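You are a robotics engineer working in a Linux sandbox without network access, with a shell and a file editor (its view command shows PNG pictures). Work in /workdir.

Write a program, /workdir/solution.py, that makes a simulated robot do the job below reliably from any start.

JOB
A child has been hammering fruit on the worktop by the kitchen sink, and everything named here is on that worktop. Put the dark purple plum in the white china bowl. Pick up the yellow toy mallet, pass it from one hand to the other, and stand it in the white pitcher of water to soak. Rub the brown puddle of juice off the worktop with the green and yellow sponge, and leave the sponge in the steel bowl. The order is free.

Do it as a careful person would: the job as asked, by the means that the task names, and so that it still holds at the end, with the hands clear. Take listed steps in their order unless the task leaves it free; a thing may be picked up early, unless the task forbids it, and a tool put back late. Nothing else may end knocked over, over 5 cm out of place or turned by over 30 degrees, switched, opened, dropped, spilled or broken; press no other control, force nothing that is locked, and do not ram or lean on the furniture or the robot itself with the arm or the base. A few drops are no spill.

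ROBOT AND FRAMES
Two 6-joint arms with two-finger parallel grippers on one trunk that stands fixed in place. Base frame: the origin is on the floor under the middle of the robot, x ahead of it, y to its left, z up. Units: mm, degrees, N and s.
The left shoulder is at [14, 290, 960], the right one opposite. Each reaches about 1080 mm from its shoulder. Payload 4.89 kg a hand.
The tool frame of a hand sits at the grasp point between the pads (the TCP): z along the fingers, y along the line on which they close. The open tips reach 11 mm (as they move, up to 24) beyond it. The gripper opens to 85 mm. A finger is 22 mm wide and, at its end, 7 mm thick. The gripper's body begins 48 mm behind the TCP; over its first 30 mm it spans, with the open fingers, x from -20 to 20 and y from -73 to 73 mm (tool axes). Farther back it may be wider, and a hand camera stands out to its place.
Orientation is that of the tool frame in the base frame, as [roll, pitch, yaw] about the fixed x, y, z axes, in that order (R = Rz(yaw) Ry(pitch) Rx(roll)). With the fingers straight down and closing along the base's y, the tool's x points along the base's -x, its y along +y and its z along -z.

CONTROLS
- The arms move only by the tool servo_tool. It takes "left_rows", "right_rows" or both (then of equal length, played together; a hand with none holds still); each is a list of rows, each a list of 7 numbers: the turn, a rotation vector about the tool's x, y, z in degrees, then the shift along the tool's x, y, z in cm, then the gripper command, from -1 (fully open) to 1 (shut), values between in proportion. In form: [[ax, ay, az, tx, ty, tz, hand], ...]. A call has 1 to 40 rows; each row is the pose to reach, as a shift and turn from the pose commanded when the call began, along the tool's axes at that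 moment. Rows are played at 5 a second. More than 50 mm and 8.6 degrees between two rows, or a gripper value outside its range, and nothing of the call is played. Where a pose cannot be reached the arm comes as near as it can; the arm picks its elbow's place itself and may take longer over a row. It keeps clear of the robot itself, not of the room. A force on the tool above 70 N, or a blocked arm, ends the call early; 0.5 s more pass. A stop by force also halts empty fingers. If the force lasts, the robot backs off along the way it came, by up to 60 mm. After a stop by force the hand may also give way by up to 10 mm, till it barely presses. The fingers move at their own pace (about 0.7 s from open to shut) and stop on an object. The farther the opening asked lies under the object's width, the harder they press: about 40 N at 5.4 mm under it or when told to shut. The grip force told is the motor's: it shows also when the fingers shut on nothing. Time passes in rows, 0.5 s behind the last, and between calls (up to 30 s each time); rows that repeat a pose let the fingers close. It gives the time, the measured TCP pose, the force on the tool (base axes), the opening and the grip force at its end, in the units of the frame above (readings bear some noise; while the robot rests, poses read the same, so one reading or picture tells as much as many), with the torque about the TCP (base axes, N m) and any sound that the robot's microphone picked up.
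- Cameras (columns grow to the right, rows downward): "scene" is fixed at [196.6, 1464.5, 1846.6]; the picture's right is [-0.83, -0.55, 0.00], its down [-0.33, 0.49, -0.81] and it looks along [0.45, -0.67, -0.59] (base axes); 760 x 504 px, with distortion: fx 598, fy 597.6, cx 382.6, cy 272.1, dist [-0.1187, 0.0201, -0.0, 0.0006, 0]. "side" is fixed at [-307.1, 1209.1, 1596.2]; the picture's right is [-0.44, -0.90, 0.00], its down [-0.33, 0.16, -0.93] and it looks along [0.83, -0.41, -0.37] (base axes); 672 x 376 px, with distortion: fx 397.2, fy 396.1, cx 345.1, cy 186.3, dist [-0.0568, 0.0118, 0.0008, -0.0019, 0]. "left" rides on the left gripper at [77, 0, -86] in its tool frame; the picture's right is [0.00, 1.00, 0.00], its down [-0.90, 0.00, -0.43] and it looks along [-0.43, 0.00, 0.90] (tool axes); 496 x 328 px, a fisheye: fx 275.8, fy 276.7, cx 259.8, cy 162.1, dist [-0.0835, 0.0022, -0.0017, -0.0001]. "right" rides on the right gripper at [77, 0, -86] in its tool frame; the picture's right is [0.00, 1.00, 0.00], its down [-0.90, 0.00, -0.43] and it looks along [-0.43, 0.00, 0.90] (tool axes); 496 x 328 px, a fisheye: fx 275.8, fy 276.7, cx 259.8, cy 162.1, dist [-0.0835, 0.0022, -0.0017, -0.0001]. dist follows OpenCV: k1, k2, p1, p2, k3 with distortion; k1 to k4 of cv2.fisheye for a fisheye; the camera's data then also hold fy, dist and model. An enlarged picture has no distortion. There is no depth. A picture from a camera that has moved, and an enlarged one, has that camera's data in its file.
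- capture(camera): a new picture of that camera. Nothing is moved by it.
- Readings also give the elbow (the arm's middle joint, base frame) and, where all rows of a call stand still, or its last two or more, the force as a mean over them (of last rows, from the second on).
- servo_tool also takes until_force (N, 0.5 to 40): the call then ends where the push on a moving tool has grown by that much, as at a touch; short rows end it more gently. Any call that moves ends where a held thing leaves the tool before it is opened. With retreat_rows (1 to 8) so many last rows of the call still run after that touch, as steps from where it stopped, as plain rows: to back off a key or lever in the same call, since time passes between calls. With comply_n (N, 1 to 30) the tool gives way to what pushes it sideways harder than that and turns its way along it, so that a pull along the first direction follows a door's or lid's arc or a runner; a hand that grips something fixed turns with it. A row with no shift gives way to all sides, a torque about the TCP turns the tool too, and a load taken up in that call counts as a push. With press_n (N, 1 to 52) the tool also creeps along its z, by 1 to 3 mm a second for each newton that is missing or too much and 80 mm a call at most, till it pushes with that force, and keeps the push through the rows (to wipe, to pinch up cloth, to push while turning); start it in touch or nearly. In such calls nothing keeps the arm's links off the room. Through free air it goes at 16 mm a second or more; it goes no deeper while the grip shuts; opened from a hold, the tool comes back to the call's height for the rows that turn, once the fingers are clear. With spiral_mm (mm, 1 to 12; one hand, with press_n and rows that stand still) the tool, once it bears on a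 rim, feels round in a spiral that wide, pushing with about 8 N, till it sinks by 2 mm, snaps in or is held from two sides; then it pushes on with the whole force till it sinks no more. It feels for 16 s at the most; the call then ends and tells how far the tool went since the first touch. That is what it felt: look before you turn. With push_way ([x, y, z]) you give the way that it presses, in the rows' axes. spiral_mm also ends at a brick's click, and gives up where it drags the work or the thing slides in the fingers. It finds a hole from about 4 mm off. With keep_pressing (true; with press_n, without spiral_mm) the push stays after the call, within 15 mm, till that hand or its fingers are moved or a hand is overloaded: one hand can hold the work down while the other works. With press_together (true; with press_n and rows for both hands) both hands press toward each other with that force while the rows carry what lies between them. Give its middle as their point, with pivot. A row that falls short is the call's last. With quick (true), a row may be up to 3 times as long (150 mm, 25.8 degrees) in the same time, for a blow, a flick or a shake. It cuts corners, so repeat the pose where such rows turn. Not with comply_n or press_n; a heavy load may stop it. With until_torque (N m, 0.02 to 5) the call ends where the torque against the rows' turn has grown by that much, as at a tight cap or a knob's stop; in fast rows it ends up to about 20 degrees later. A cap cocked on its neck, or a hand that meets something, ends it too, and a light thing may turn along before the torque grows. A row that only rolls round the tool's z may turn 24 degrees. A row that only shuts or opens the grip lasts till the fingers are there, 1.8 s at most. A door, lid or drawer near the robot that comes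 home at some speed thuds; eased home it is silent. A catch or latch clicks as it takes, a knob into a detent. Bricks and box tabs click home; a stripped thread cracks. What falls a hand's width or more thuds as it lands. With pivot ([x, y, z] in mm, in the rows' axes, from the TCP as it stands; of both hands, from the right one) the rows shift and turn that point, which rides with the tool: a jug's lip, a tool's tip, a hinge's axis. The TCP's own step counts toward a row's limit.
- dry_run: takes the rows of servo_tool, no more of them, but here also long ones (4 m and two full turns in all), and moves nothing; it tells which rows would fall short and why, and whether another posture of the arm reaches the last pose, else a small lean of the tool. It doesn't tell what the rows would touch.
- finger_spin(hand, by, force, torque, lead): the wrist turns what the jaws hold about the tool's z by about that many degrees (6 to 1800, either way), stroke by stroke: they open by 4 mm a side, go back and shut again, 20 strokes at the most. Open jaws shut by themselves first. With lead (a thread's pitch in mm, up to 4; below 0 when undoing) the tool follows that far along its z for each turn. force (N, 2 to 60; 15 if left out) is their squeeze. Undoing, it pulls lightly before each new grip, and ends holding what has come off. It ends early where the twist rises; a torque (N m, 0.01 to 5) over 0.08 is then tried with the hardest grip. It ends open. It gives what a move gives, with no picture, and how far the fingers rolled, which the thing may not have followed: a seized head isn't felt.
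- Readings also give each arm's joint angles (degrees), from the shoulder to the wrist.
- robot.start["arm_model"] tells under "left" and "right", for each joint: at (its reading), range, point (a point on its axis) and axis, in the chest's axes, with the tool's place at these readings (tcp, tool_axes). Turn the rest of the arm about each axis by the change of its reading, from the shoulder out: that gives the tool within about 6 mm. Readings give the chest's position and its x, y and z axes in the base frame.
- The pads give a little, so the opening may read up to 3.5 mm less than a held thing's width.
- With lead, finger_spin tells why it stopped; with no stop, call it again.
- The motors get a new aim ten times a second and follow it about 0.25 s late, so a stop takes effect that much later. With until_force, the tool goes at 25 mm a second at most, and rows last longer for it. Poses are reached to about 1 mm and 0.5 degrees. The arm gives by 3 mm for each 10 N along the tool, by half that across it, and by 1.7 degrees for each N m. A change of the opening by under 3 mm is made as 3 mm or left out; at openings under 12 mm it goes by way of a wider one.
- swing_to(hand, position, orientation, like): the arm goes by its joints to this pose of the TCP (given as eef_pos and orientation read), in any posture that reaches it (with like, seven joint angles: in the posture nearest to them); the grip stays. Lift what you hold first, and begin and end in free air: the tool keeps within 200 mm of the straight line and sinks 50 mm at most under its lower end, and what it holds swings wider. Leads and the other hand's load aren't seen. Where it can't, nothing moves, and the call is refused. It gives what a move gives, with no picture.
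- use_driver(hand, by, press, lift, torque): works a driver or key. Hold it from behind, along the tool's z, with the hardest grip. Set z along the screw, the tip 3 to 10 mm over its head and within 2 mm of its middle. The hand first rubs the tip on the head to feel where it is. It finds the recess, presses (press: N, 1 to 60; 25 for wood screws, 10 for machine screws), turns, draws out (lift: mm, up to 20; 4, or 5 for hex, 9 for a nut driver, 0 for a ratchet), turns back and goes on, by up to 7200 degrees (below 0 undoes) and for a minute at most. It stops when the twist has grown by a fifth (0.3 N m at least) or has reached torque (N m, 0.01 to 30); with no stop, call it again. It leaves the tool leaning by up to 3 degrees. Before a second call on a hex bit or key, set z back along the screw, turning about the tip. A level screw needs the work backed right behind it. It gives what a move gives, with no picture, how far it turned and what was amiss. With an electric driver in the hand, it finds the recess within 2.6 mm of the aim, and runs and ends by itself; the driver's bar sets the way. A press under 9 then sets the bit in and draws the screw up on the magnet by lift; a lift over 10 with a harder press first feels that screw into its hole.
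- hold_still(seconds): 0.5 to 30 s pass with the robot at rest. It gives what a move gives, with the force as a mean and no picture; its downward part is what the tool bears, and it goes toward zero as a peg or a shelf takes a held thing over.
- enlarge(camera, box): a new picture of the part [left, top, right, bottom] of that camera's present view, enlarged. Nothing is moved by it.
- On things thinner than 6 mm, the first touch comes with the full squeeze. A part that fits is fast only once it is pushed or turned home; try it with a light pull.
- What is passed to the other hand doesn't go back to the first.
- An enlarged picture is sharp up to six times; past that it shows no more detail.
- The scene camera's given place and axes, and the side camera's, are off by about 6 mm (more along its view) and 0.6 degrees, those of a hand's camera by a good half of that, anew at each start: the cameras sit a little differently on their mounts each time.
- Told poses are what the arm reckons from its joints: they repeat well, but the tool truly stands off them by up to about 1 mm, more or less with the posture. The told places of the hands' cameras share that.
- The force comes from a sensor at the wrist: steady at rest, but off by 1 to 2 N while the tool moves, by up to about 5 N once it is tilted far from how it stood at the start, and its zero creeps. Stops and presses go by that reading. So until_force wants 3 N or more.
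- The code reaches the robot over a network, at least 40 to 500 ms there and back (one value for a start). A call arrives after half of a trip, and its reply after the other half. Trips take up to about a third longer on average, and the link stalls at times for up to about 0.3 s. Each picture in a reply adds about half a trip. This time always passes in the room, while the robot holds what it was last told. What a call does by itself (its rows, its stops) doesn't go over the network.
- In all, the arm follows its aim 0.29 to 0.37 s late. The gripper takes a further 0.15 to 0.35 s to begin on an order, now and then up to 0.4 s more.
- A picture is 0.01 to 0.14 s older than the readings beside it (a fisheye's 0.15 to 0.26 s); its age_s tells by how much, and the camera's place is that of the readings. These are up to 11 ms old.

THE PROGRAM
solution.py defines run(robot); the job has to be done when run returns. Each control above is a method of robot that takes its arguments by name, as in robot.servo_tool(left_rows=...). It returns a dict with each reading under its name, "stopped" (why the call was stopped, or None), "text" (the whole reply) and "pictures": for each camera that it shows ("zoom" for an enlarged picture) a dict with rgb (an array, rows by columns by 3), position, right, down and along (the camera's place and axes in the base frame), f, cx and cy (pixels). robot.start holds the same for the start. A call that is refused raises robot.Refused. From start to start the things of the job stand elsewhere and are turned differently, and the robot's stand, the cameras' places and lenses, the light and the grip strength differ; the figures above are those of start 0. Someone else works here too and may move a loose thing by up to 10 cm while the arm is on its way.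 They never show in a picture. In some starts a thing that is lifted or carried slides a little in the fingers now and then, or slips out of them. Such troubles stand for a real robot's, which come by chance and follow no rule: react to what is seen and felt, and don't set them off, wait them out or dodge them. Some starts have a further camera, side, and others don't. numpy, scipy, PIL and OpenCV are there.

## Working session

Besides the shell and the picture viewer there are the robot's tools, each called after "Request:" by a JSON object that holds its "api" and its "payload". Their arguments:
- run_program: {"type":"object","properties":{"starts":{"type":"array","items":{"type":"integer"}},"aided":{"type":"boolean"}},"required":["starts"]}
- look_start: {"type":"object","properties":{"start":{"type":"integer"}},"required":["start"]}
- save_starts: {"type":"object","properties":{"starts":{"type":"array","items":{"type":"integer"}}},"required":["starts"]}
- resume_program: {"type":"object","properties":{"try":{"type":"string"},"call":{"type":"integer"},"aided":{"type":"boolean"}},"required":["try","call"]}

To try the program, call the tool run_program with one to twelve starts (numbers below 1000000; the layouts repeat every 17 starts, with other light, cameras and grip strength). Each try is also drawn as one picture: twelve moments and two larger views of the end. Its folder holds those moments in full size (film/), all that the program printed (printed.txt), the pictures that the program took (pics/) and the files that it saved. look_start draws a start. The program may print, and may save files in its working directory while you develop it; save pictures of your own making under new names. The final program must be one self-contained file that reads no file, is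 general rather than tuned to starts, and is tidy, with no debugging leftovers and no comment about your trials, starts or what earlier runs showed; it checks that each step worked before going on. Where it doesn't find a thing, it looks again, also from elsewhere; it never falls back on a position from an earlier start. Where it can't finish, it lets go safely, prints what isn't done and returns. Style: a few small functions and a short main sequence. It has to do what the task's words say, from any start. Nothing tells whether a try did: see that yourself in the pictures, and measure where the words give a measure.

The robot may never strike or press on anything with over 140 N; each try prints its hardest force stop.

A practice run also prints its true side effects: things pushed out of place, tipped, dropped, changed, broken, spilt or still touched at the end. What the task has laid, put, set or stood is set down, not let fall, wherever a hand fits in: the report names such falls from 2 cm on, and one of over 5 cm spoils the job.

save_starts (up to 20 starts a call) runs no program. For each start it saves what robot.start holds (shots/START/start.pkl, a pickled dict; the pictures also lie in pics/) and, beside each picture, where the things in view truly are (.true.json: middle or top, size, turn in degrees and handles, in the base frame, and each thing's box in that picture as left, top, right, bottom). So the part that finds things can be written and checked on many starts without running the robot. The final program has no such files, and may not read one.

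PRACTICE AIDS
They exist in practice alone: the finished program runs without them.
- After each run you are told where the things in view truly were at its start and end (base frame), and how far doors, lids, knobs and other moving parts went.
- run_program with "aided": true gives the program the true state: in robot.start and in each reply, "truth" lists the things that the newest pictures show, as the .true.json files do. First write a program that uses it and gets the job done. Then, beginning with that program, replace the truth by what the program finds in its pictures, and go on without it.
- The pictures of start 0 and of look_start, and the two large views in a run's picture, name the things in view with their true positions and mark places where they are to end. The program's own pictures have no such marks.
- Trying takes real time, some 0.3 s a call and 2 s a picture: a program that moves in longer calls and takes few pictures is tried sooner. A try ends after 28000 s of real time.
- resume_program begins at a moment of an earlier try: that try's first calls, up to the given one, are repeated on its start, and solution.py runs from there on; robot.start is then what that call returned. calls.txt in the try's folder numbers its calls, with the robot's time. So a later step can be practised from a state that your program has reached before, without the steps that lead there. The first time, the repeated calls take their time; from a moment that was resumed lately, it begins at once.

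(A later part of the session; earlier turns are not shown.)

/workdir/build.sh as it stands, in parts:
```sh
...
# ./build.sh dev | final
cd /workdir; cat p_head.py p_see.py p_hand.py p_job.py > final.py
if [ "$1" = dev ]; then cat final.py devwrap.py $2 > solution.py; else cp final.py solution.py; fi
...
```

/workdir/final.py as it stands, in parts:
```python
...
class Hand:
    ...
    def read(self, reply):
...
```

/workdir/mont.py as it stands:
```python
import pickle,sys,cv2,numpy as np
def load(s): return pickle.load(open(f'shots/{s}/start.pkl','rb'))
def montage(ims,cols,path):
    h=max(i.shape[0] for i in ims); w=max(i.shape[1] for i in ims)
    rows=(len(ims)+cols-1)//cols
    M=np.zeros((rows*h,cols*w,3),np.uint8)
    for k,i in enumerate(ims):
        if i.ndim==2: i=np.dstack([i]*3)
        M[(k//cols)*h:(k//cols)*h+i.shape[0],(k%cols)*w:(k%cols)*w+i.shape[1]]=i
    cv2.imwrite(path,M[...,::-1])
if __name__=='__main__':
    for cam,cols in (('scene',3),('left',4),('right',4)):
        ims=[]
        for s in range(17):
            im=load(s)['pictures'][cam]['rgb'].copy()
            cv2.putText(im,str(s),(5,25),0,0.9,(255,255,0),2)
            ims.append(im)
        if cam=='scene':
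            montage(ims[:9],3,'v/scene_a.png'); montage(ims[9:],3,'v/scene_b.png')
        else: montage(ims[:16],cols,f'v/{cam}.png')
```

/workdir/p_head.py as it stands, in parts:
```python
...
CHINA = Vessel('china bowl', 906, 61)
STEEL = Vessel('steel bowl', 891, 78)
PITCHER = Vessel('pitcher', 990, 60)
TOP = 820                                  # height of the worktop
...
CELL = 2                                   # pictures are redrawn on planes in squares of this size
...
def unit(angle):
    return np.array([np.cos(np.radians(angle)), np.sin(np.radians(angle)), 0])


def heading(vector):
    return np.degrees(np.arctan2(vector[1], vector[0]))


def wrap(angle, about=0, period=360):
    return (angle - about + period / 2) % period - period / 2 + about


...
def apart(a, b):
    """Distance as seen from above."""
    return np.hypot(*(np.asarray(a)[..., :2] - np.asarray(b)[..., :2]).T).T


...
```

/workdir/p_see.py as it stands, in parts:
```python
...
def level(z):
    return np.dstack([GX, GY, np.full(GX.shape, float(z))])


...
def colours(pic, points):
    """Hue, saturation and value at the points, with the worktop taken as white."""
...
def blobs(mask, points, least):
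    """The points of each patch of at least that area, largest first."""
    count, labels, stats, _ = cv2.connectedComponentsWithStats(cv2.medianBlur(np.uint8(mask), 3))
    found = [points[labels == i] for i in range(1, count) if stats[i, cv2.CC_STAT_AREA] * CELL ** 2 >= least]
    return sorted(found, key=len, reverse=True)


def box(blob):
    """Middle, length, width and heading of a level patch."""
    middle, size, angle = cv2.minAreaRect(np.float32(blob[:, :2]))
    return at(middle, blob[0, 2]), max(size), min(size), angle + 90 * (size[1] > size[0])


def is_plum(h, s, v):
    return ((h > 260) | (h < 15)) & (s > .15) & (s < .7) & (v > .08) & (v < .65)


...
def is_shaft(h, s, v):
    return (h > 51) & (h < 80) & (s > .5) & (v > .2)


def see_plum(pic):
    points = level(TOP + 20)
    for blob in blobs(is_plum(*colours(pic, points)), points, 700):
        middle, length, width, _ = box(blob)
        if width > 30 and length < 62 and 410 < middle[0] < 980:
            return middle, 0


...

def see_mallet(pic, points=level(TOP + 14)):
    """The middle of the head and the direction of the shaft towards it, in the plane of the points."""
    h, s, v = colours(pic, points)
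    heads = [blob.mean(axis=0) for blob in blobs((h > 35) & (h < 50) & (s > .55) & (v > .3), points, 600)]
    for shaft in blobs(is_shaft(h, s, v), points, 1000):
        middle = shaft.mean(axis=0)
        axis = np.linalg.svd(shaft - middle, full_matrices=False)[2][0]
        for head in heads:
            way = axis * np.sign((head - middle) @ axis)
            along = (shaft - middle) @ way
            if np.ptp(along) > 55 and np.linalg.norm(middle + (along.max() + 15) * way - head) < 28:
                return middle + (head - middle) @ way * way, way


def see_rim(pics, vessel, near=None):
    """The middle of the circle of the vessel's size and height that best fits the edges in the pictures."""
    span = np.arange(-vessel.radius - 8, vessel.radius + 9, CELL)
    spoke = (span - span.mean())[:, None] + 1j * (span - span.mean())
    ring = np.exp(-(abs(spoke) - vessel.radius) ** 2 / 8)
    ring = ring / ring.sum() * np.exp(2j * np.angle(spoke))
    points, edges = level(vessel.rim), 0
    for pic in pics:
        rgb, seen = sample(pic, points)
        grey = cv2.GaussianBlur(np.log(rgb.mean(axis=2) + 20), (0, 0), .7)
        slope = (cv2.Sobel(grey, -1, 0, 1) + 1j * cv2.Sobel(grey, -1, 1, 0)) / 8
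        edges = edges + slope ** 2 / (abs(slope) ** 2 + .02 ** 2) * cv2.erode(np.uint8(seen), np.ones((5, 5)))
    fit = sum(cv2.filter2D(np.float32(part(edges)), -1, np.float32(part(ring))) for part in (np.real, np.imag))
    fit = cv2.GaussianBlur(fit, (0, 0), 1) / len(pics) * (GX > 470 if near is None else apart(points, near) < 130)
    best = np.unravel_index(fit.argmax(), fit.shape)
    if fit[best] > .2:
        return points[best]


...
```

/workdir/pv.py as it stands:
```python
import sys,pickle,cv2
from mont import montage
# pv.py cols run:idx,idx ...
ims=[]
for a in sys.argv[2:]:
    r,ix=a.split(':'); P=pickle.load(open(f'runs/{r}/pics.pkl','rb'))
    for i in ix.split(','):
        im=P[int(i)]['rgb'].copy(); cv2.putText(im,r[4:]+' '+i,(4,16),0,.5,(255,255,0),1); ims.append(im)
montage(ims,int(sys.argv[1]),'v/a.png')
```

```bash
cd /workdir && python3 pv.py 3 010_start23:26 010_start26:28 010_start25:19,32,33,34 010_start33:43,44,45; tail -30 runs/010_start33/log.txt | cut -c1-170 | sed 's/{.*//'
```

```text
#146 347.9 R n3 [ 589 -100 1120] o [60 90 90] F [ 0.9 -1.9  2.6] gap 70.1 gf 0.0  
#147 350.2 R n7 [ 477 -165 1120] o [59 90 89] F [ 0.8 -1.8  1.8] gap 70.1 gf 0.0  
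#148 352.9 L n9 [ 766   -5 1274] o [-178   72  150] F [-1.4 -1.6 -0.3] gap 23.7 gf 29.1  
#149 356.6 R n14 [ 790 -239 1166] o [-180   46 -121] F [0.3 0.1 2.2] gap 84.8 gf 0.0  
  #150 pic 44 right 
     see_rim pitcher [894. -86. 990.]
     see_mallet (array([ 766.3,   -9. , 1024.9]), array([-0., -0., -1.]))
     hang (array([235.5,  -0. ,  79.8]), np.float64(72.44370811579584))
#151 359.7 L n8 [ 889  -84 1283] o [-179   72  149] F [-1.8 -0.9 -0.8] gap 23.7 gf 28.9  
#152 361.2 R n3 [ 798 -244 1166] o [-180   46 -121] F [0.1 0.1 1.9] gap 84.8 gf 0.0  
  #153 pic 45 right 
     see_rim pitcher [892. -84. 990.]
     see_mallet (array([ 893.3,  -87.2, 1035.1]), array([-0.,  0., -1.]))
     hang (array([235. ,   0. ,  80.4]), np.float64(73.04078797183553))
#154 363.3 L n3 [ 885  -79 1274] o [179  73 148] F [-2.1 -1.6 -0.6] gap 23.7 gf 28.8  
#155 370.7 L n8 until_force=5 [ 883  -81 1123] o [179  73 148] F [-1.5 -0.9  0.7] gap 23.7 gf 29.5  
#156 373.2 L n8 [ 843  -55 1115] o [-178   85  151] F [-2.4 -1.8 -0.7] gap 23.7 gf 29.6  
#157 375.1 L n3 [ 843  -56 1116] o [-178   85  151] F [-2.3 -1.9 -1.1] gap 34.4 gf 0.0  
#158 378.4 L n12 [ 774  -14 1116] o [-178   85  151] F [-2.  -1.5 -0.9] gap 34.4 gf 0.1  
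#159 380.6 L n6 [ 689   38 1116] o [-178   85  151] F [-2.3 -1.7 -1.1] gap 70.4 gf 0.1  
#160 382.5 L n5 [ 629   74 1116] o [-178   85  150] F [-2.8 -1.4 -0.8] gap 70.4 gf 0.0  
#161 384.0 R n3 [ 796 -242 1166] o [-180   46 -121] F [0.7 0.4 2.5] gap 84.8 gf 0.0  
  #162 pic 46 right 
     see_rim pitcher [894. -86. 990.]
     area_in 1928
#163 386.6 L n5 [ 568  110 1116] o [-178   85  150] F [-2.3 -2.  -0.8] gap 70.4 gf 0.1  
#164 391.5 L n20 [ 480  260 1050] o [-180    5  162] F [0.1 0.5 0.8] gap 85.1 gf 0.1  
#165 394.9 L n12 [ 480  259 1310] o [-180    5  162] F [0.2 1.3 0.7] gap 85.1 gf 0.2  
#166 398.8 R n15 [ 479 -259 1051] o [ 180    5 -162] F [ 0.5 -0.1  1.2] gap 84.8 gf 0.1  
#167 402.1 R n12 [ 481 -260 1310] o [ 180    5 -162] F [0.2 0.5 0.4] gap 84.8 gf 0.0  
```

View /workdir/v/a.png

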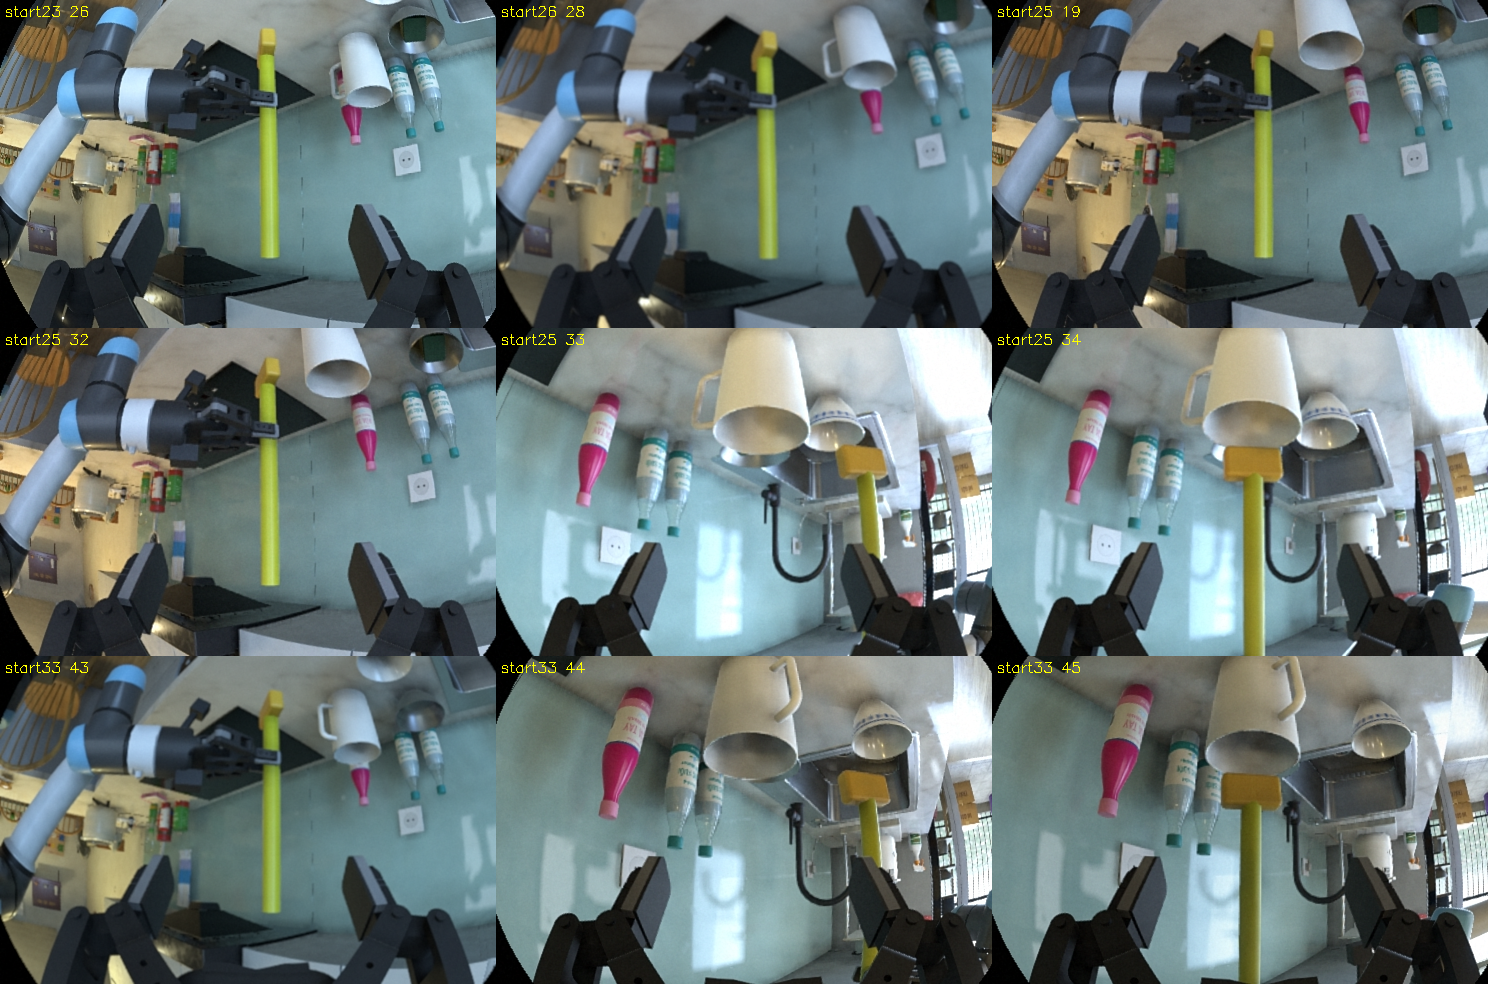

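```bash
cd /workdir && python3 - <<'E'
s=open('p_see.py').read()
a=s.index('def see_mallet'); b=s.index('def see_rim')
s=s[:a]+'''def see_mallet(pic, points=level(TOP + 14)):
    """The middle of the head, which is redder than the shaft, and the shaft's direction towards it."""
    h, s, v = colours(pic, points)
    for hues in blobs(is_shaft(h, s, v), h, 1200):
        tint = np.where((s > .5) & (v > .2), h - np.median(hues), 180)
        for shaft in blobs(abs(tint) < 10, points, 1200)[:1]:
            middle = shaft.mean(axis=0)
            axis = np.linalg.svd(shaft - middle, full_matrices=False)[2][0]
            half = np.ptp(shaft @ axis) / 2
            for head in blobs(abs(tint + 18) < 8, points, 500):
                offset = head.mean(axis=0) - middle
                along = offset @ axis
                if 30 < half < abs(along) + 10 < 360 - half and np.linalg.norm(offset - along * axis) < 22:
                    return middle + along * axis, axis * np.sign(along)


'''+s[b:]
s=s.replace("(h > 51) & (h < 80)","(h > 50) & (h < 85)")
open('p_see.py','w').write(s)
E
cat > t6.py <<'E'
exec(open('p_head.py').read()+open('p_see.py').read())
import glob,pickle,re,ast
np.set_printoptions(precision=1,suppress=True,linewidth=200)
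for f in sorted(glob.glob('runs/00[56]_*/out.pkl')):
    out=pickle.load(open(f,'rb')); T=out['mallet'][1]; P={k:v[0] for k,v in out.items()}
    u=unit(T['toy mallet']['yaw']+90); hd=np.array(T['toy mallet']['centre'])+147*u
    o=[]
    for t in P:
        r=see_mallet(P[t]); o.append(f"{t}:"+('-' if r is None else f"{(r[0]-hd)@u:.0f},{np.cross(u,r[0]-hd)[2]:.0f},{wrap(heading(r[1])-heading(u)):.1f}"))
    print(f[5:16],*o)
# every picture of the logged runs: table pictures against truth, held pictures in the holder's plane
for run in sorted(glob.glob('runs/010_*')):
    P=pickle.load(open(run+'/pics.pkl','rb')); pose={}; o=[]
    for l in open(run+'/log.txt'):
        m=re.match(r'#\d+ \S+ ([LR]) .*?\[(.*?)\] o \[(.*?)\].* gap (\S+) gf (\S+)',l)
        if m: pose[m[1]]=(np.array(m[2].split(),float),Rotation.from_euler('xyz',np.array(m[3].split(),float),degrees=True),float(m[5]))
        m=re.match(r'  #\d+ pic (\d+) (\w+) (.*)',l)
        if m and 'mallet' in m[3]:
            c=np.array(ast.literal_eval(m[3])['mallet']); pic=P[int(m[1])]
            if c[2]<850:
                r=see_mallet(pic); o.append(f"{m[1]}{m[2][0]}:"+('-' if r is None else f"{(r[0]-147*r[1]-c)@r[1]:.0f},{np.cross(r[1],r[0]-c)[2]:.0f}"))
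            else:
                pos,rot,gf=pose['L' if m[2]=='right' else 'R']
                if gf<5: continue
                x, z = np.meshgrid(np.arange(-250, 360, CELL), np.arange(-80, 300, CELL))
                r=see_mallet(pic,pos+np.dstack([x,0*x,z])@rot.as_matrix().T)
                print('   held',m[1],m[2],None if r is None else (r[0]-147*r[1]-c,r[1]*100))
    print(run,*o)
E
python3 t6.py
```

```text
005_start2/ Lover:-6,2,-3.9 Rover:-6,-2,-3.8 plum_hi:-13,4,-1.1 bowl:-11,2,-2.0 watch:-7,-3,-3.7 sponge:- mallet:-3,1,-3.8
006_start10 Lover:-7,4,-3.7 Rover:3,8,-3.4 plum_hi:- bowl:- watch:0,7,-3.4 sponge:- mallet:4,-2,-3.5
006_start14 Lover:-3,6,-3.5 Rover:-2,1,-3.8 plum_hi:-5,7,-0.9 bowl:- watch:-3,0,-3.7 sponge:- mallet:-2,-2,-3.8
006_start16 Lover:-5,3,-3.8 Rover:2,3,-3.7 plum_hi:-10,3,-2.2 bowl:-8,3,-1.9 watch:0,3,-3.7 sponge:- mallet:-0,-3,-3.6
006_start4/ Lover:-1,-4,-3.8 Rover:-7,-3,-2.8 plum_hi:1,-1,-3.4 bowl:-5,1,-4.0 watch:-4,-5,-2.7 sponge:- mallet:6,-2,-3.2
006_start6/ Lover:-2,-2,-3.8 Rover:-2,-2,-4.3 plum_hi:- bowl:- watch:- sponge:- mallet:-1,-3,-4.3
006_start8/ Lover:0,3,-4.5 Rover:-4,-3,-4.3 plum_hi:4,8,-4.6 bowl:4,3,-3.4 watch:-3,-2,-4.1 sponge:- mallet:-2,-1,-4.6
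   held 26 left (array([  4. ,  -7.1, -18. ]), array([   0.3,    0.2, -100. ]))
   held 31 left (array([  5.2,  -7.9, -22.4]), array([  -0.8,   -0.5, -100. ]))
   held 36 left (array([  5.5,  -7.3, -21.2]), array([   0.8,    0.5, -100. ]))
   held 41 left (array([  5.6,  -7.3, -21.2]), array([  -0.,   -0., -100.]))
   held 46 left (array([  5.5,  -5.3, -20. ]), array([  -0.,   -0., -100.]))
runs/010_start23 0l:7,12 1r:-9,15 2l:- 3l:- 4l:-0,12 5l:7,11 6r:-9,15 7l:5,12 8r:-16,13 9l:7,12 10r:-9,17 11l:-2,12 12l:7,11 13r:-9,15 14r:- 15r:- 16l:-0,13 17l:-25,12 18l:-10,14 19r:-9,15 20l:- 21l:- 22l:7,11 23r:-9,15 24r:-4,14 25r:-3,14 27l:8,11 28r:-8,15 29r:-3,15 30r:-2,14 32l:9,11 33r:-8,15 34r:-3,14 35r:-2,13 37l:10,11 38r:-8,14 39r:-3,14 40r:-3,13 42l:9,12 43r:-8,14 44r:-3,14 45r:-3,13
   held 19 left (array([  1.9,  -8.9, -11.5]), array([   0.3,    0.2, -100. ]))
   held 32 left (array([  1.3,  -9. , -15.4]), array([  -0.8,   -0.5, -100. ]))
   held 33 right (array([ 9. , -8.6,  4.4]), array([  -0.7,   -0.8, -100. ]))
   held 34 right (array([ 8.6, -8.6,  5.8]), array([   0.1,   -0.1, -100. ]))
runs/010_start25 0l:-8,6 1r:3,4 2l:-8,1 3l:- 4l:-9,4 5l:-9,4 6l:-8,6 7r:3,4 8r:- 9r:- 10l:-5,5 11l:-5,2 12r:3,4 13l:- 14l:- 15l:-7,6 16r:3,4 17r:-6,11 18r:-7,11 20l:-7,7 21r:3,5 22r:-6,11 23r:-7,11 24l:-7,6 25r:4,5 26r:-7,11 27r:-6,11 28l:-7,6 29r:3,5 30r:-7,10 31r:-7,11
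   held 28 left (array([  3.5,  -7.8, -11.8]), array([  -0.7,   -0.4, -100. ]))
   held 33 left (array([  3.9,  -9.1, -12.1]), array([  -0.4,   -0.3, -100. ]))
   held 38 left (array([  2.9,  -8.1, -10.7]), array([  -0.9,   -0.5, -100. ]))
   held 43 left (array([  3.1,  -9. , -13.4]), array([   0.2,    0.1, -100. ]))
runs/010_start26 0l:-8,8 1r:-6,10 2l:-7,8 3r:-6,12 4l:-11,7 5r:-5,10 6l:- 7l:- 8l:-12,8 9l:-12,8 10l:-8,8 11r:-6,10 12r:- 13r:- 14l:-5,6 15l:-5,7 16l:-5,5 17r:-6,10 18l:- 19l:- 20l:-8,8 21r:-6,10 22r:-1,12 23r:-2,12 24l:-10,8 25r:-7,10 26r:-2,12 27r:-3,11 29l:-10,8 30r:-7,11 31r:-2,12 32r:-2,12 34l:-10,9 35r:-7,11 36r:-2,12 37r:-3,13 39l:-11,9 40r:-7,11 41r:-2,12 42r:-2,12
   held 43 left (array([  1.7,  -9.3, -11.7]), array([   0.8,    0.4, -100. ]))
   held 44 right (array([ 4.8, -5. , -7.9]), array([  -1.9,   -0.1, -100. ]))
   held 45 right (array([ 5.8, -7.3, -6.7]), array([  -1.4,    0.3, -100. ]))
runs/010_start33 0l:-2,13 1r:-4,22 2l:-4,9 3l:- 4l:-3,6 5l:-3,6 6l:-2,13 7r:-4,22 8r:- 9r:- 10l:-5,10 11l:-3,11 12r:-3,22 13l:- 14l:- 15l:-4,12 16r:-4,22 17l:-5,10 18r:-1,21 19l:1,11 20r:-3,21 21l:-4,13 22r:-4,22 23l:-4,11 24r:-0,21 25l:-0,11 26r:-3,21 27l:-2,12 28r:-4,22 29l:-5,11 30r:-1,21 31l:1,11 32r:-3,21 33l:-4,12 34r:-4,22 35l:-4,10 36r:-1,21 37l:0,11 38r:-3,21 39l:-3,12 40r:-4,22 41r:1,10 42r:-0,10
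```

```bash
cd /workdir && cat > t7.py <<'E'
src=open('p_head.py').read()+open('p_see.py').read()
src=src.replace("""    if fit[best] > .2:
        return points[best]""","    return points[best],fit[best]")
exec(src)
import glob,pickle,re,ast,sys
np.set_printoptions(precision=1,suppress=True,linewidth=200)
N={CHINA:'r bowl',STEEL:'l bowl',PITCHER:'itcher'}
for run in sorted(glob.glob(sys.argv[1])):
    P=pickle.load(open(run+'/pics.pkl','rb')); T={}; prev=None
    L=open(run+'/log.txt').read().split('\n'); print(run); out=[]
    for i,l in enumerate(L):
        m=re.match(r'  #\d+ pic (\d+) (\w+) (.*)',l)
        if not m: continue
        if '{' in m[3]: T.update(ast.literal_eval(m[3]))
        k=int(m[1])
        if 'see_rim china' in L[i+1] and 'see_rim steel' in L[i+2]:
            o=[]
            for v in N:
                p,f=see_rim([P[k-1],P[k]],v); o.append(f"{v.name[:2]} {apart(p,T[N[v]]):.0f}/{f:.2f}")
            out.append(f'{k}: '+' '.join(o))
        elif 'see_rim' in L[i+1]:
            v=[v for v in N if v.name in L[i+1]][0]
            p,f=see_rim([P[k]],v,np.array(T[N[v]])); out.append(f"{k}* {v.name[:2]} {apart(p,T[N[v]]):.0f}/{f:.2f}")
    print(' | '.join(out))
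E
python3 t7.py 'runs/010_*'
```

```text
runs/010_start23
1: ch 5/0.48 st 4/0.42 pi 17/0.63 | 4* ch 2/0.67 | 6: ch 5/0.49 st 4/0.40 pi 17/0.65 | 8: ch 5/0.59 st 6/0.39 pi 15/0.61 | 10: ch 5/0.50 st 4/0.32 pi 477/0.23 | 11* ch 2/0.73 | 13: ch 4/0.47 st 4/0.39 pi 15/0.62 | 20* st 4/0.43 | 21* st 3/0.72 | 23: ch 4/0.48 st 3/0.44 pi 17/0.62 | 28: ch 4/0.48 st 3/0.44 pi 15/0.63 | 33: ch 5/0.48 st 4/0.42 pi 15/0.66 | 38: ch 4/0.49 st 4/0.43 pi 15/0.65 | 43: ch 4/0.49 st 4/0.44 pi 15/0.62
runs/010_start25
1: ch 5/0.60 st 3/0.38 pi 15/0.46 | 4* ch 3/0.69 | 5* ch 6/0.72 | 7: ch 5/0.57 st 3/0.37 pi 15/0.46 | 13* st 4/0.41 | 14* st 6/0.73 | 16: ch 5/0.58 st 4/0.42 pi 15/0.46 | 21: ch 5/0.58 st 4/0.44 pi 15/0.47 | 25: ch 5/0.57 st 4/0.42 pi 15/0.47 | 29: ch 6/0.57 st 3/0.41 pi 15/0.48 | 33* pi 22/0.66 | 34* pi 21/0.53 | 35* pi 22/0.59
runs/010_start26
1: ch 2/0.71 st 3/0.35 pi 19/0.68 | 3: ch 2/0.73 st 2/0.60 pi 20/0.58 | 5: ch 4/0.67 st 4/0.52 pi 17/0.28 | 8* ch 2/0.65 | 9* ch 2/0.72 | 11: ch 2/0.73 st 2/0.36 pi 17/0.67 | 18* st 3/0.43 | 19* st 4/0.70 | 21: ch 2/0.72 st 3/0.39 pi 20/0.66 | 25: ch 2/0.71 st 3/0.40 pi 19/0.64 | 30: ch 2/0.71 st 3/0.42 pi 19/0.69 | 35: ch 2/0.72 st 3/0.37 pi 20/0.67 | 40: ch 2/0.73 st 3/0.41 pi 19/0.67
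runs/010_start33
1: ch 6/0.48 st 12/0.43 pi 8/0.63 | 4* ch 0/0.51 | 5* ch 0/0.60 | 7: ch 6/0.48 st 12/0.40 pi 8/0.60 | 13* st 5/0.39 | 14* st 1/0.34 | 16: ch 8/0.27 st 142/0.31 pi 8/0.61 | 18: ch 10/0.41 st 171/0.29 pi 9/0.42 | 20: ch 11/0.56 st 678/0.28 pi 267/0.25 | 22: ch 8/0.28 st 275/0.30 pi 8/0.63 | 24: ch 10/0.42 st 173/0.27 pi 11/0.43 | 26: ch 11/0.56 st 692/0.27 pi 268/0.24 | 28: ch 9/0.24 st 274/0.29 pi 8/0.62 | 30: ch 10/0.43 st 175/0.28 pi 9/0.44 | 32: ch 11/0.56 st 690/0.27 pi 268/0.23 | 34: ch 253/0.26 st 144/0.30 pi 8/0.62 | 36: ch 10/0.42 st 173/0.28 pi 8/0.44 | 38: ch 11/0.57 st 690/0.24 pi 269/0.25 | 40: ch 8/0.28 st 278/0.28 pi 8/0.62 | 44* pi 14/0.53 | 45* pi 12/0.43 | 46* pi 14/0.46
```

```bash
cd /workdir && sed -n 1,48p runs/010_start26/log.txt | cut -c1-150; python3 pv.py 3 010_start26:0,1,2,4,6,7
```

```text
#1 2.2 L n6 [ 480  260 1310] o [180   5 162] F [-0.7  0.4  0. ] gap 85.2 gf 0.0  
#2 4.8 R n9 [ 480 -261 1310] o [ 180    5 -162] F [-0.4  0.5  0. ] gap 85.2 gf 0.0  
  #3 pic 0 left {'plum': [472.0, 462.0, 840.0], 'r bowl': [654.0, 195.0, 863.0], 'mallet': [602.0, -220.0, 832.0], 'itcher': [832.0, -20.0, 905.0], 's
  #4 pic 1 right {'plum': [472.0, 462.0, 840.0], 'r bowl': [654.0, 195.0, 863.0], 'mallet': [602.0, -220.0, 832.0], 'itcher': [832.0, -20.0, 905.0], '
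     see_rim china bowl [656. 194. 906.]
     see_rim steel bowl [844. 252. 891.]
     see_rim pitcher [838.  -2. 990.]
     see_handle -102
     see_edge 432.0
     see_juice [(13828, array([434.,  14.]), array([568., 160.]))]
     see_plum None
     see_plum None
#5 8.7 L n7 [ 500  140 1260] o [-180   14  180] F [-0.3  0.4  0.1] gap 85.2 gf 0.0  
#6 11.0 R n7 [ 499 -140 1260] o [ 180   14 -180] F [ 0.2 -0.2  0.1] gap 85.2 gf 0.1  
  #7 pic 2 left {'plum': [472.0, 462.0, 840.0], 'r bowl': [654.0, 195.0, 863.0], 'mallet': [602.0, -220.0, 832.0], 'itcher': [832.0, -20.0, 905.0], 's
  #8 pic 3 right {'plum': [472.0, 462.0, 840.0], 'r bowl': [654.0, 195.0, 863.0], 'mallet': [602.0, -220.0, 832.0], 'itcher': [832.0, -20.0, 905.0], '
     see_rim china bowl [656. 194. 906.]
     see_rim steel bowl [842. 252. 891.]
     see_rim pitcher [840.  -2. 990.]
     see_handle -106
     see_edge 568.0
     see_plum None
     see_plum None
#9 15.9 L n13 [ 479  440 1311] o [-180    5  170] F [ 0.1 -0.2 -0.2] gap 85.2 gf 0.0  
#10 19.3 R n13 [ 479 -440 1310] o [-180    5 -170] F [-0.4  0.   0. ] gap 85.2 gf 0.1  
  #11 pic 4 left {'plum': [472.0, 462.0, 840.0], 'r bowl': [654.0, 195.0, 863.0], 'mallet': [602.0, -220.0, 832.0], 'itcher': [832.0, -20.0, 905.0], '
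  #12 pic 5 right {'plum': [472.0, 462.0, 840.0], 'r bowl': [654.0, 195.0, 863.0], 'mallet': [602.0, -220.0, 832.0], 'itcher': [832.0, -20.0, 905.0], 
     see_rim china bowl [658. 194. 906.]
     see_rim steel bowl [844. 250. 891.]
     see_rim pitcher [838.  -4. 990.]
     see_handle -112
     see_edge 434.0
     see_plum (array([469., 459., 840.]), 0)
#13 24.0 L n12 [ 478  440 1050] o [-180    5  170] F [0.1 0.1 0.2] gap 70.3 gf 0.0  
#14 25.9 L n5 [ 469  459 1050] o [-180    0  180] F [0.  0.3 0.3] gap 70.3 gf 0.1  
  #15 pic 6 left {'plum': [472.0, 462.0, 840.0], 'r bowl': [654.0, 195.0, 863.0], 'mallet': [602.0, -220.0, 832.0], 'itcher': [832.0, -20.0, 905.0], '
     see_plum (array([470., 460., 840.]), 0)
#16 28.0 L n3 [ 471  460 1050] o [-180    0 -180] F [-0.5  0.1  0.2] gap 70.3 gf 0.0  
#17 30.1 L n6 [470 461 950] o [ 180    0 -180] F [-0.3  0.7  0.5] gap 70.3 gf 0.1  
  #18 pic 7 left {'plum': [472.0, 462.0, 840.0], 'r bowl': [654.0, 195.0, 863.0], 'mallet': [602.0, -220.0, 832.0], 'itcher': [832.0, -20.0, 905.0], '
     see_plum (array([473.4, 459.2, 840. ]), 0)
#19 32.4 L n5 [474 459 890] o [-180    0  180] F [0.  0.2 0.7] gap 70.3 gf 0.0  
#20 35.3 L n4 until_force=4 [473 459 850] o [ 180    0 -180] F [-0.1  0.1  0.2] gap 70.3 gf 0.1  
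#21 37.3 L n3 [473 459 850] o [ 180    0 -180] F [-0.3 -0.2  0.4] gap 40.8 gf 4.3  
#22 39.4 L n6 [473 460 960] o [-180    0 -180] F [ 0.   0.4 -0.1] gap 40.8 gf 4.3  
#23 43.0 L n14 [ 657  194 1050] o [-180    0  159] F [-0.2  0.   0.2] gap 40.8 gf 3.7  
  #24 pic 8 left {'plum': [656.0, 194.0, 1039.0], 'r bowl': [654.0, 195.0, 863.0], 'mallet': [602.0, -220.0, 832.0], 'itcher': [832.0, -20.0, 905.0], 
     see_rim china bowl [656. 196. 906.]
```

View /workdir/v/a.png

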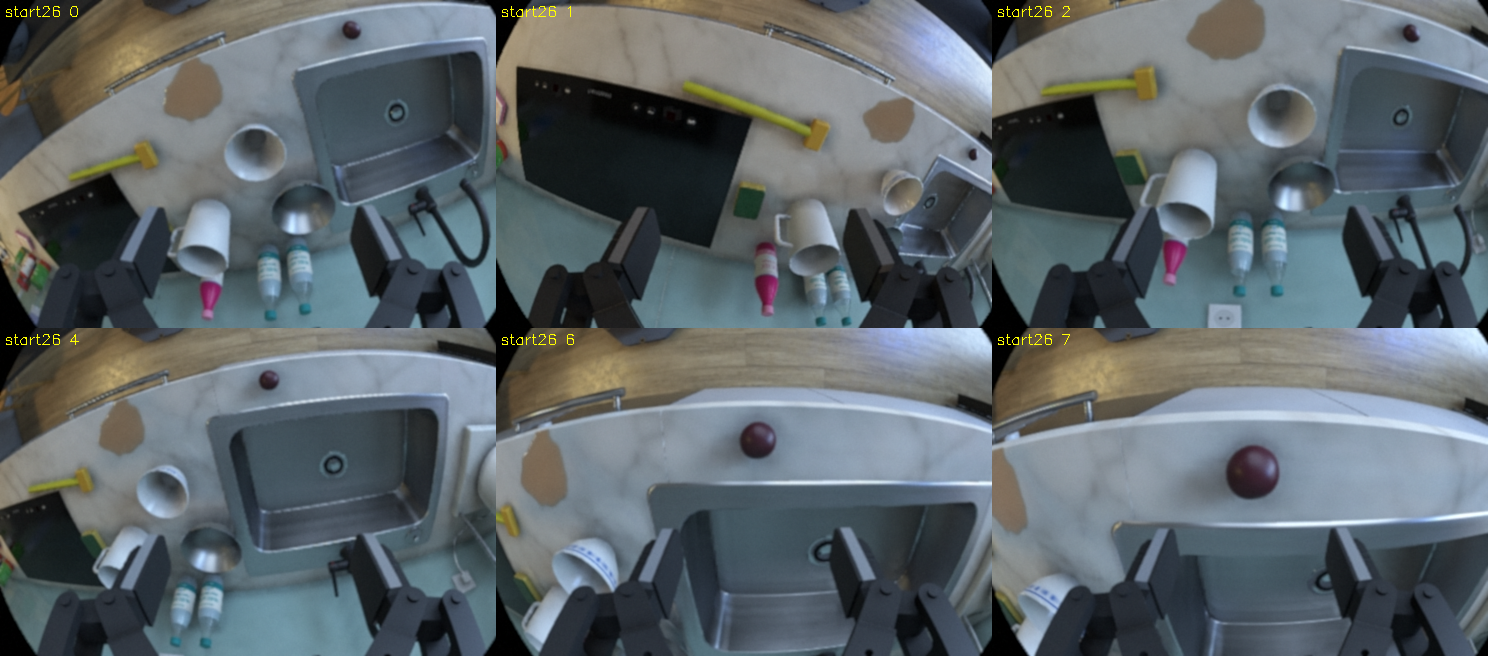

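```bash
cd /workdir && cat > t8.py <<'E'
exec(open('p_head.py').read()+open('p_see.py').read())
import glob,pickle,re,ast,sys
from mont import montage
ims=[]
cases=[]
for run in sorted(glob.glob('runs/010_*')):
    P=pickle.load(open(run+'/pics.pkl','rb'))
    for l in open(run+'/log.txt'):
        m=re.match(r'  #\d+ pic (\d+) (\w+) (.*)',l)
        if m and "'plum'" in m[3] and m[2]=='left' and int(m[1])<8:
            c=ast.literal_eval(m[3])['plum']
            if c[2]<842: cases.append((run[5:]+' '+m[1],P[int(m[1])],c))
for f in sorted(glob.glob('runs/00[56]_*/out.pkl')):
    out=pickle.load(open(f,'rb')); T=out['mallet'][1]
    for t in('Lover',): cases.append((f[5:16],out[t][0],T['plum']['centre']))
pts=level(TOP+20)
for n,pic,c in cases:
    h,s,v=colours(pic,pts); i,j=int((c[0]-300)/2),int((c[1]+640)/2); sl=np.s_[i-25:i+25,j-25:j+25]
    rgb=cv2.cvtColor(cv2.merge([h,s,v]),cv2.COLOR_HSV2RGB)
    ims.append(cv2.resize(np.uint8(np.clip(np.hstack([rgb[sl]*230,np.dstack([is_plum(h,s,v)[sl]]*3)*255]),0,255)),None,fx=3,fy=3,interpolation=0))
    core=apart(pts,c)<15
    b=[box(b)[1:3] for b in blobs(is_plum(h,s,v),pts,300) if apart(b.mean(0),c)<30]
    r=see_plum(pic)
    print(n,np.round(b),r and round(apart(r[0],c)),'h',np.percentile(wrap(h[core]),[10,50,90]).round(),'s',np.percentile(s[core],[10,50,90]).round(2),'v',np.percentile(v[core],[10,50,90]).round(2))
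montage(ims,5,'v/a.png')
E
python3 t8.py
```

```text
010_start23 0 [[44. 37.]] 7 h [-44. -25. -12.] s [0.19 0.35 0.37] v [0.29 0.39 0.49]
010_start23 2 [[38. 38.]] 4 h [-58. -23.  -2.] s [0.21 0.34 0.39] v [0.32 0.4  0.59]
010_start23 3 [[40. 40.]] 2 h [-54. -20.   5.] s [0.2  0.36 0.43] v [0.32 0.4  0.58]
010_start25 0 [[37. 37.]] 4 h [-90. -28.  -5.] s [0.18 0.33 0.39] v [0.28 0.38 0.59]
010_start25 2 [[38. 38.]] 2 h [-98. -23.   0.] s [0.18 0.36 0.42] v [0.31 0.39 0.65]
010_start25 3 [[40. 38.]] 3 h [-106.  -25.    0.] s [0.19 0.36 0.43] v [0.34 0.4  0.73]
010_start26 0 [[32. 30.]] None h [-86. -32.  -2.] s [0.18 0.28 0.33] v [0.26 0.36 0.64]
010_start26 2 [[37. 30.]] None h [-97. -31.  -7.] s [0.19 0.31 0.36] v [0.25 0.33 0.64]
010_start26 4 [[34. 34.]] 4 h [-82. -35. -11.] s [0.18 0.3  0.34] v [0.29 0.4  0.67]
010_start26 6 [[36. 36.]] 3 h [-70. -26.  -7.] s [0.18 0.32 0.39] v [0.32 0.43 0.7 ]
010_start26 7 [[41. 36.]] 3 h [-56. -22.  -4.] s [0.19 0.38 0.44] v [0.34 0.46 0.74]
010_start33 0 [[36. 36.]] 5 h [-72. -26.   7.] s [0.21 0.34 0.38] v [0.28 0.39 0.53]
010_start33 2 [[40. 35.]] 3 h [-79. -27.   8.] s [0.24 0.35 0.4 ] v [0.28 0.39 0.58]
010_start33 3 [[38. 36.]] 3 h [-67. -21.  10.] s [0.22 0.35 0.41] v [0.3  0.4  0.59]
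005_start2/ [[36. 34.]] 2 h [-64. -23.   5.] s [0.23 0.34 0.37] v [0.29 0.38 0.52]
006_start10 [[37. 33.]] 8 h [-113.  -40.  -11.] s [0.19 0.29 0.33] v [0.27 0.36 0.67]
006_start14 [[37. 37.]] 8 h [-36. -18.   6.] s [0.15 0.39 0.44] v [0.28 0.35 0.45]
006_start16 [[38. 36.]] 3 h [-66. -22.   6.] s [0.21 0.32 0.36] v [0.29 0.39 0.55]
006_start4/ [[38. 36.]] 4 h [-69. -35.  -0.] s [0.21 0.3  0.36] v [0.31 0.4  0.5 ]
006_start6/ [[40. 34.]] 1 h [-66. -28.  -8.] s [0.2  0.35 0.38] v [0.34 0.41 0.54]
006_start8/ [[36. 34.]] 2 h [-61. -16.   8.] s [0.24 0.42 0.53] v [0.24 0.34 0.52]
```

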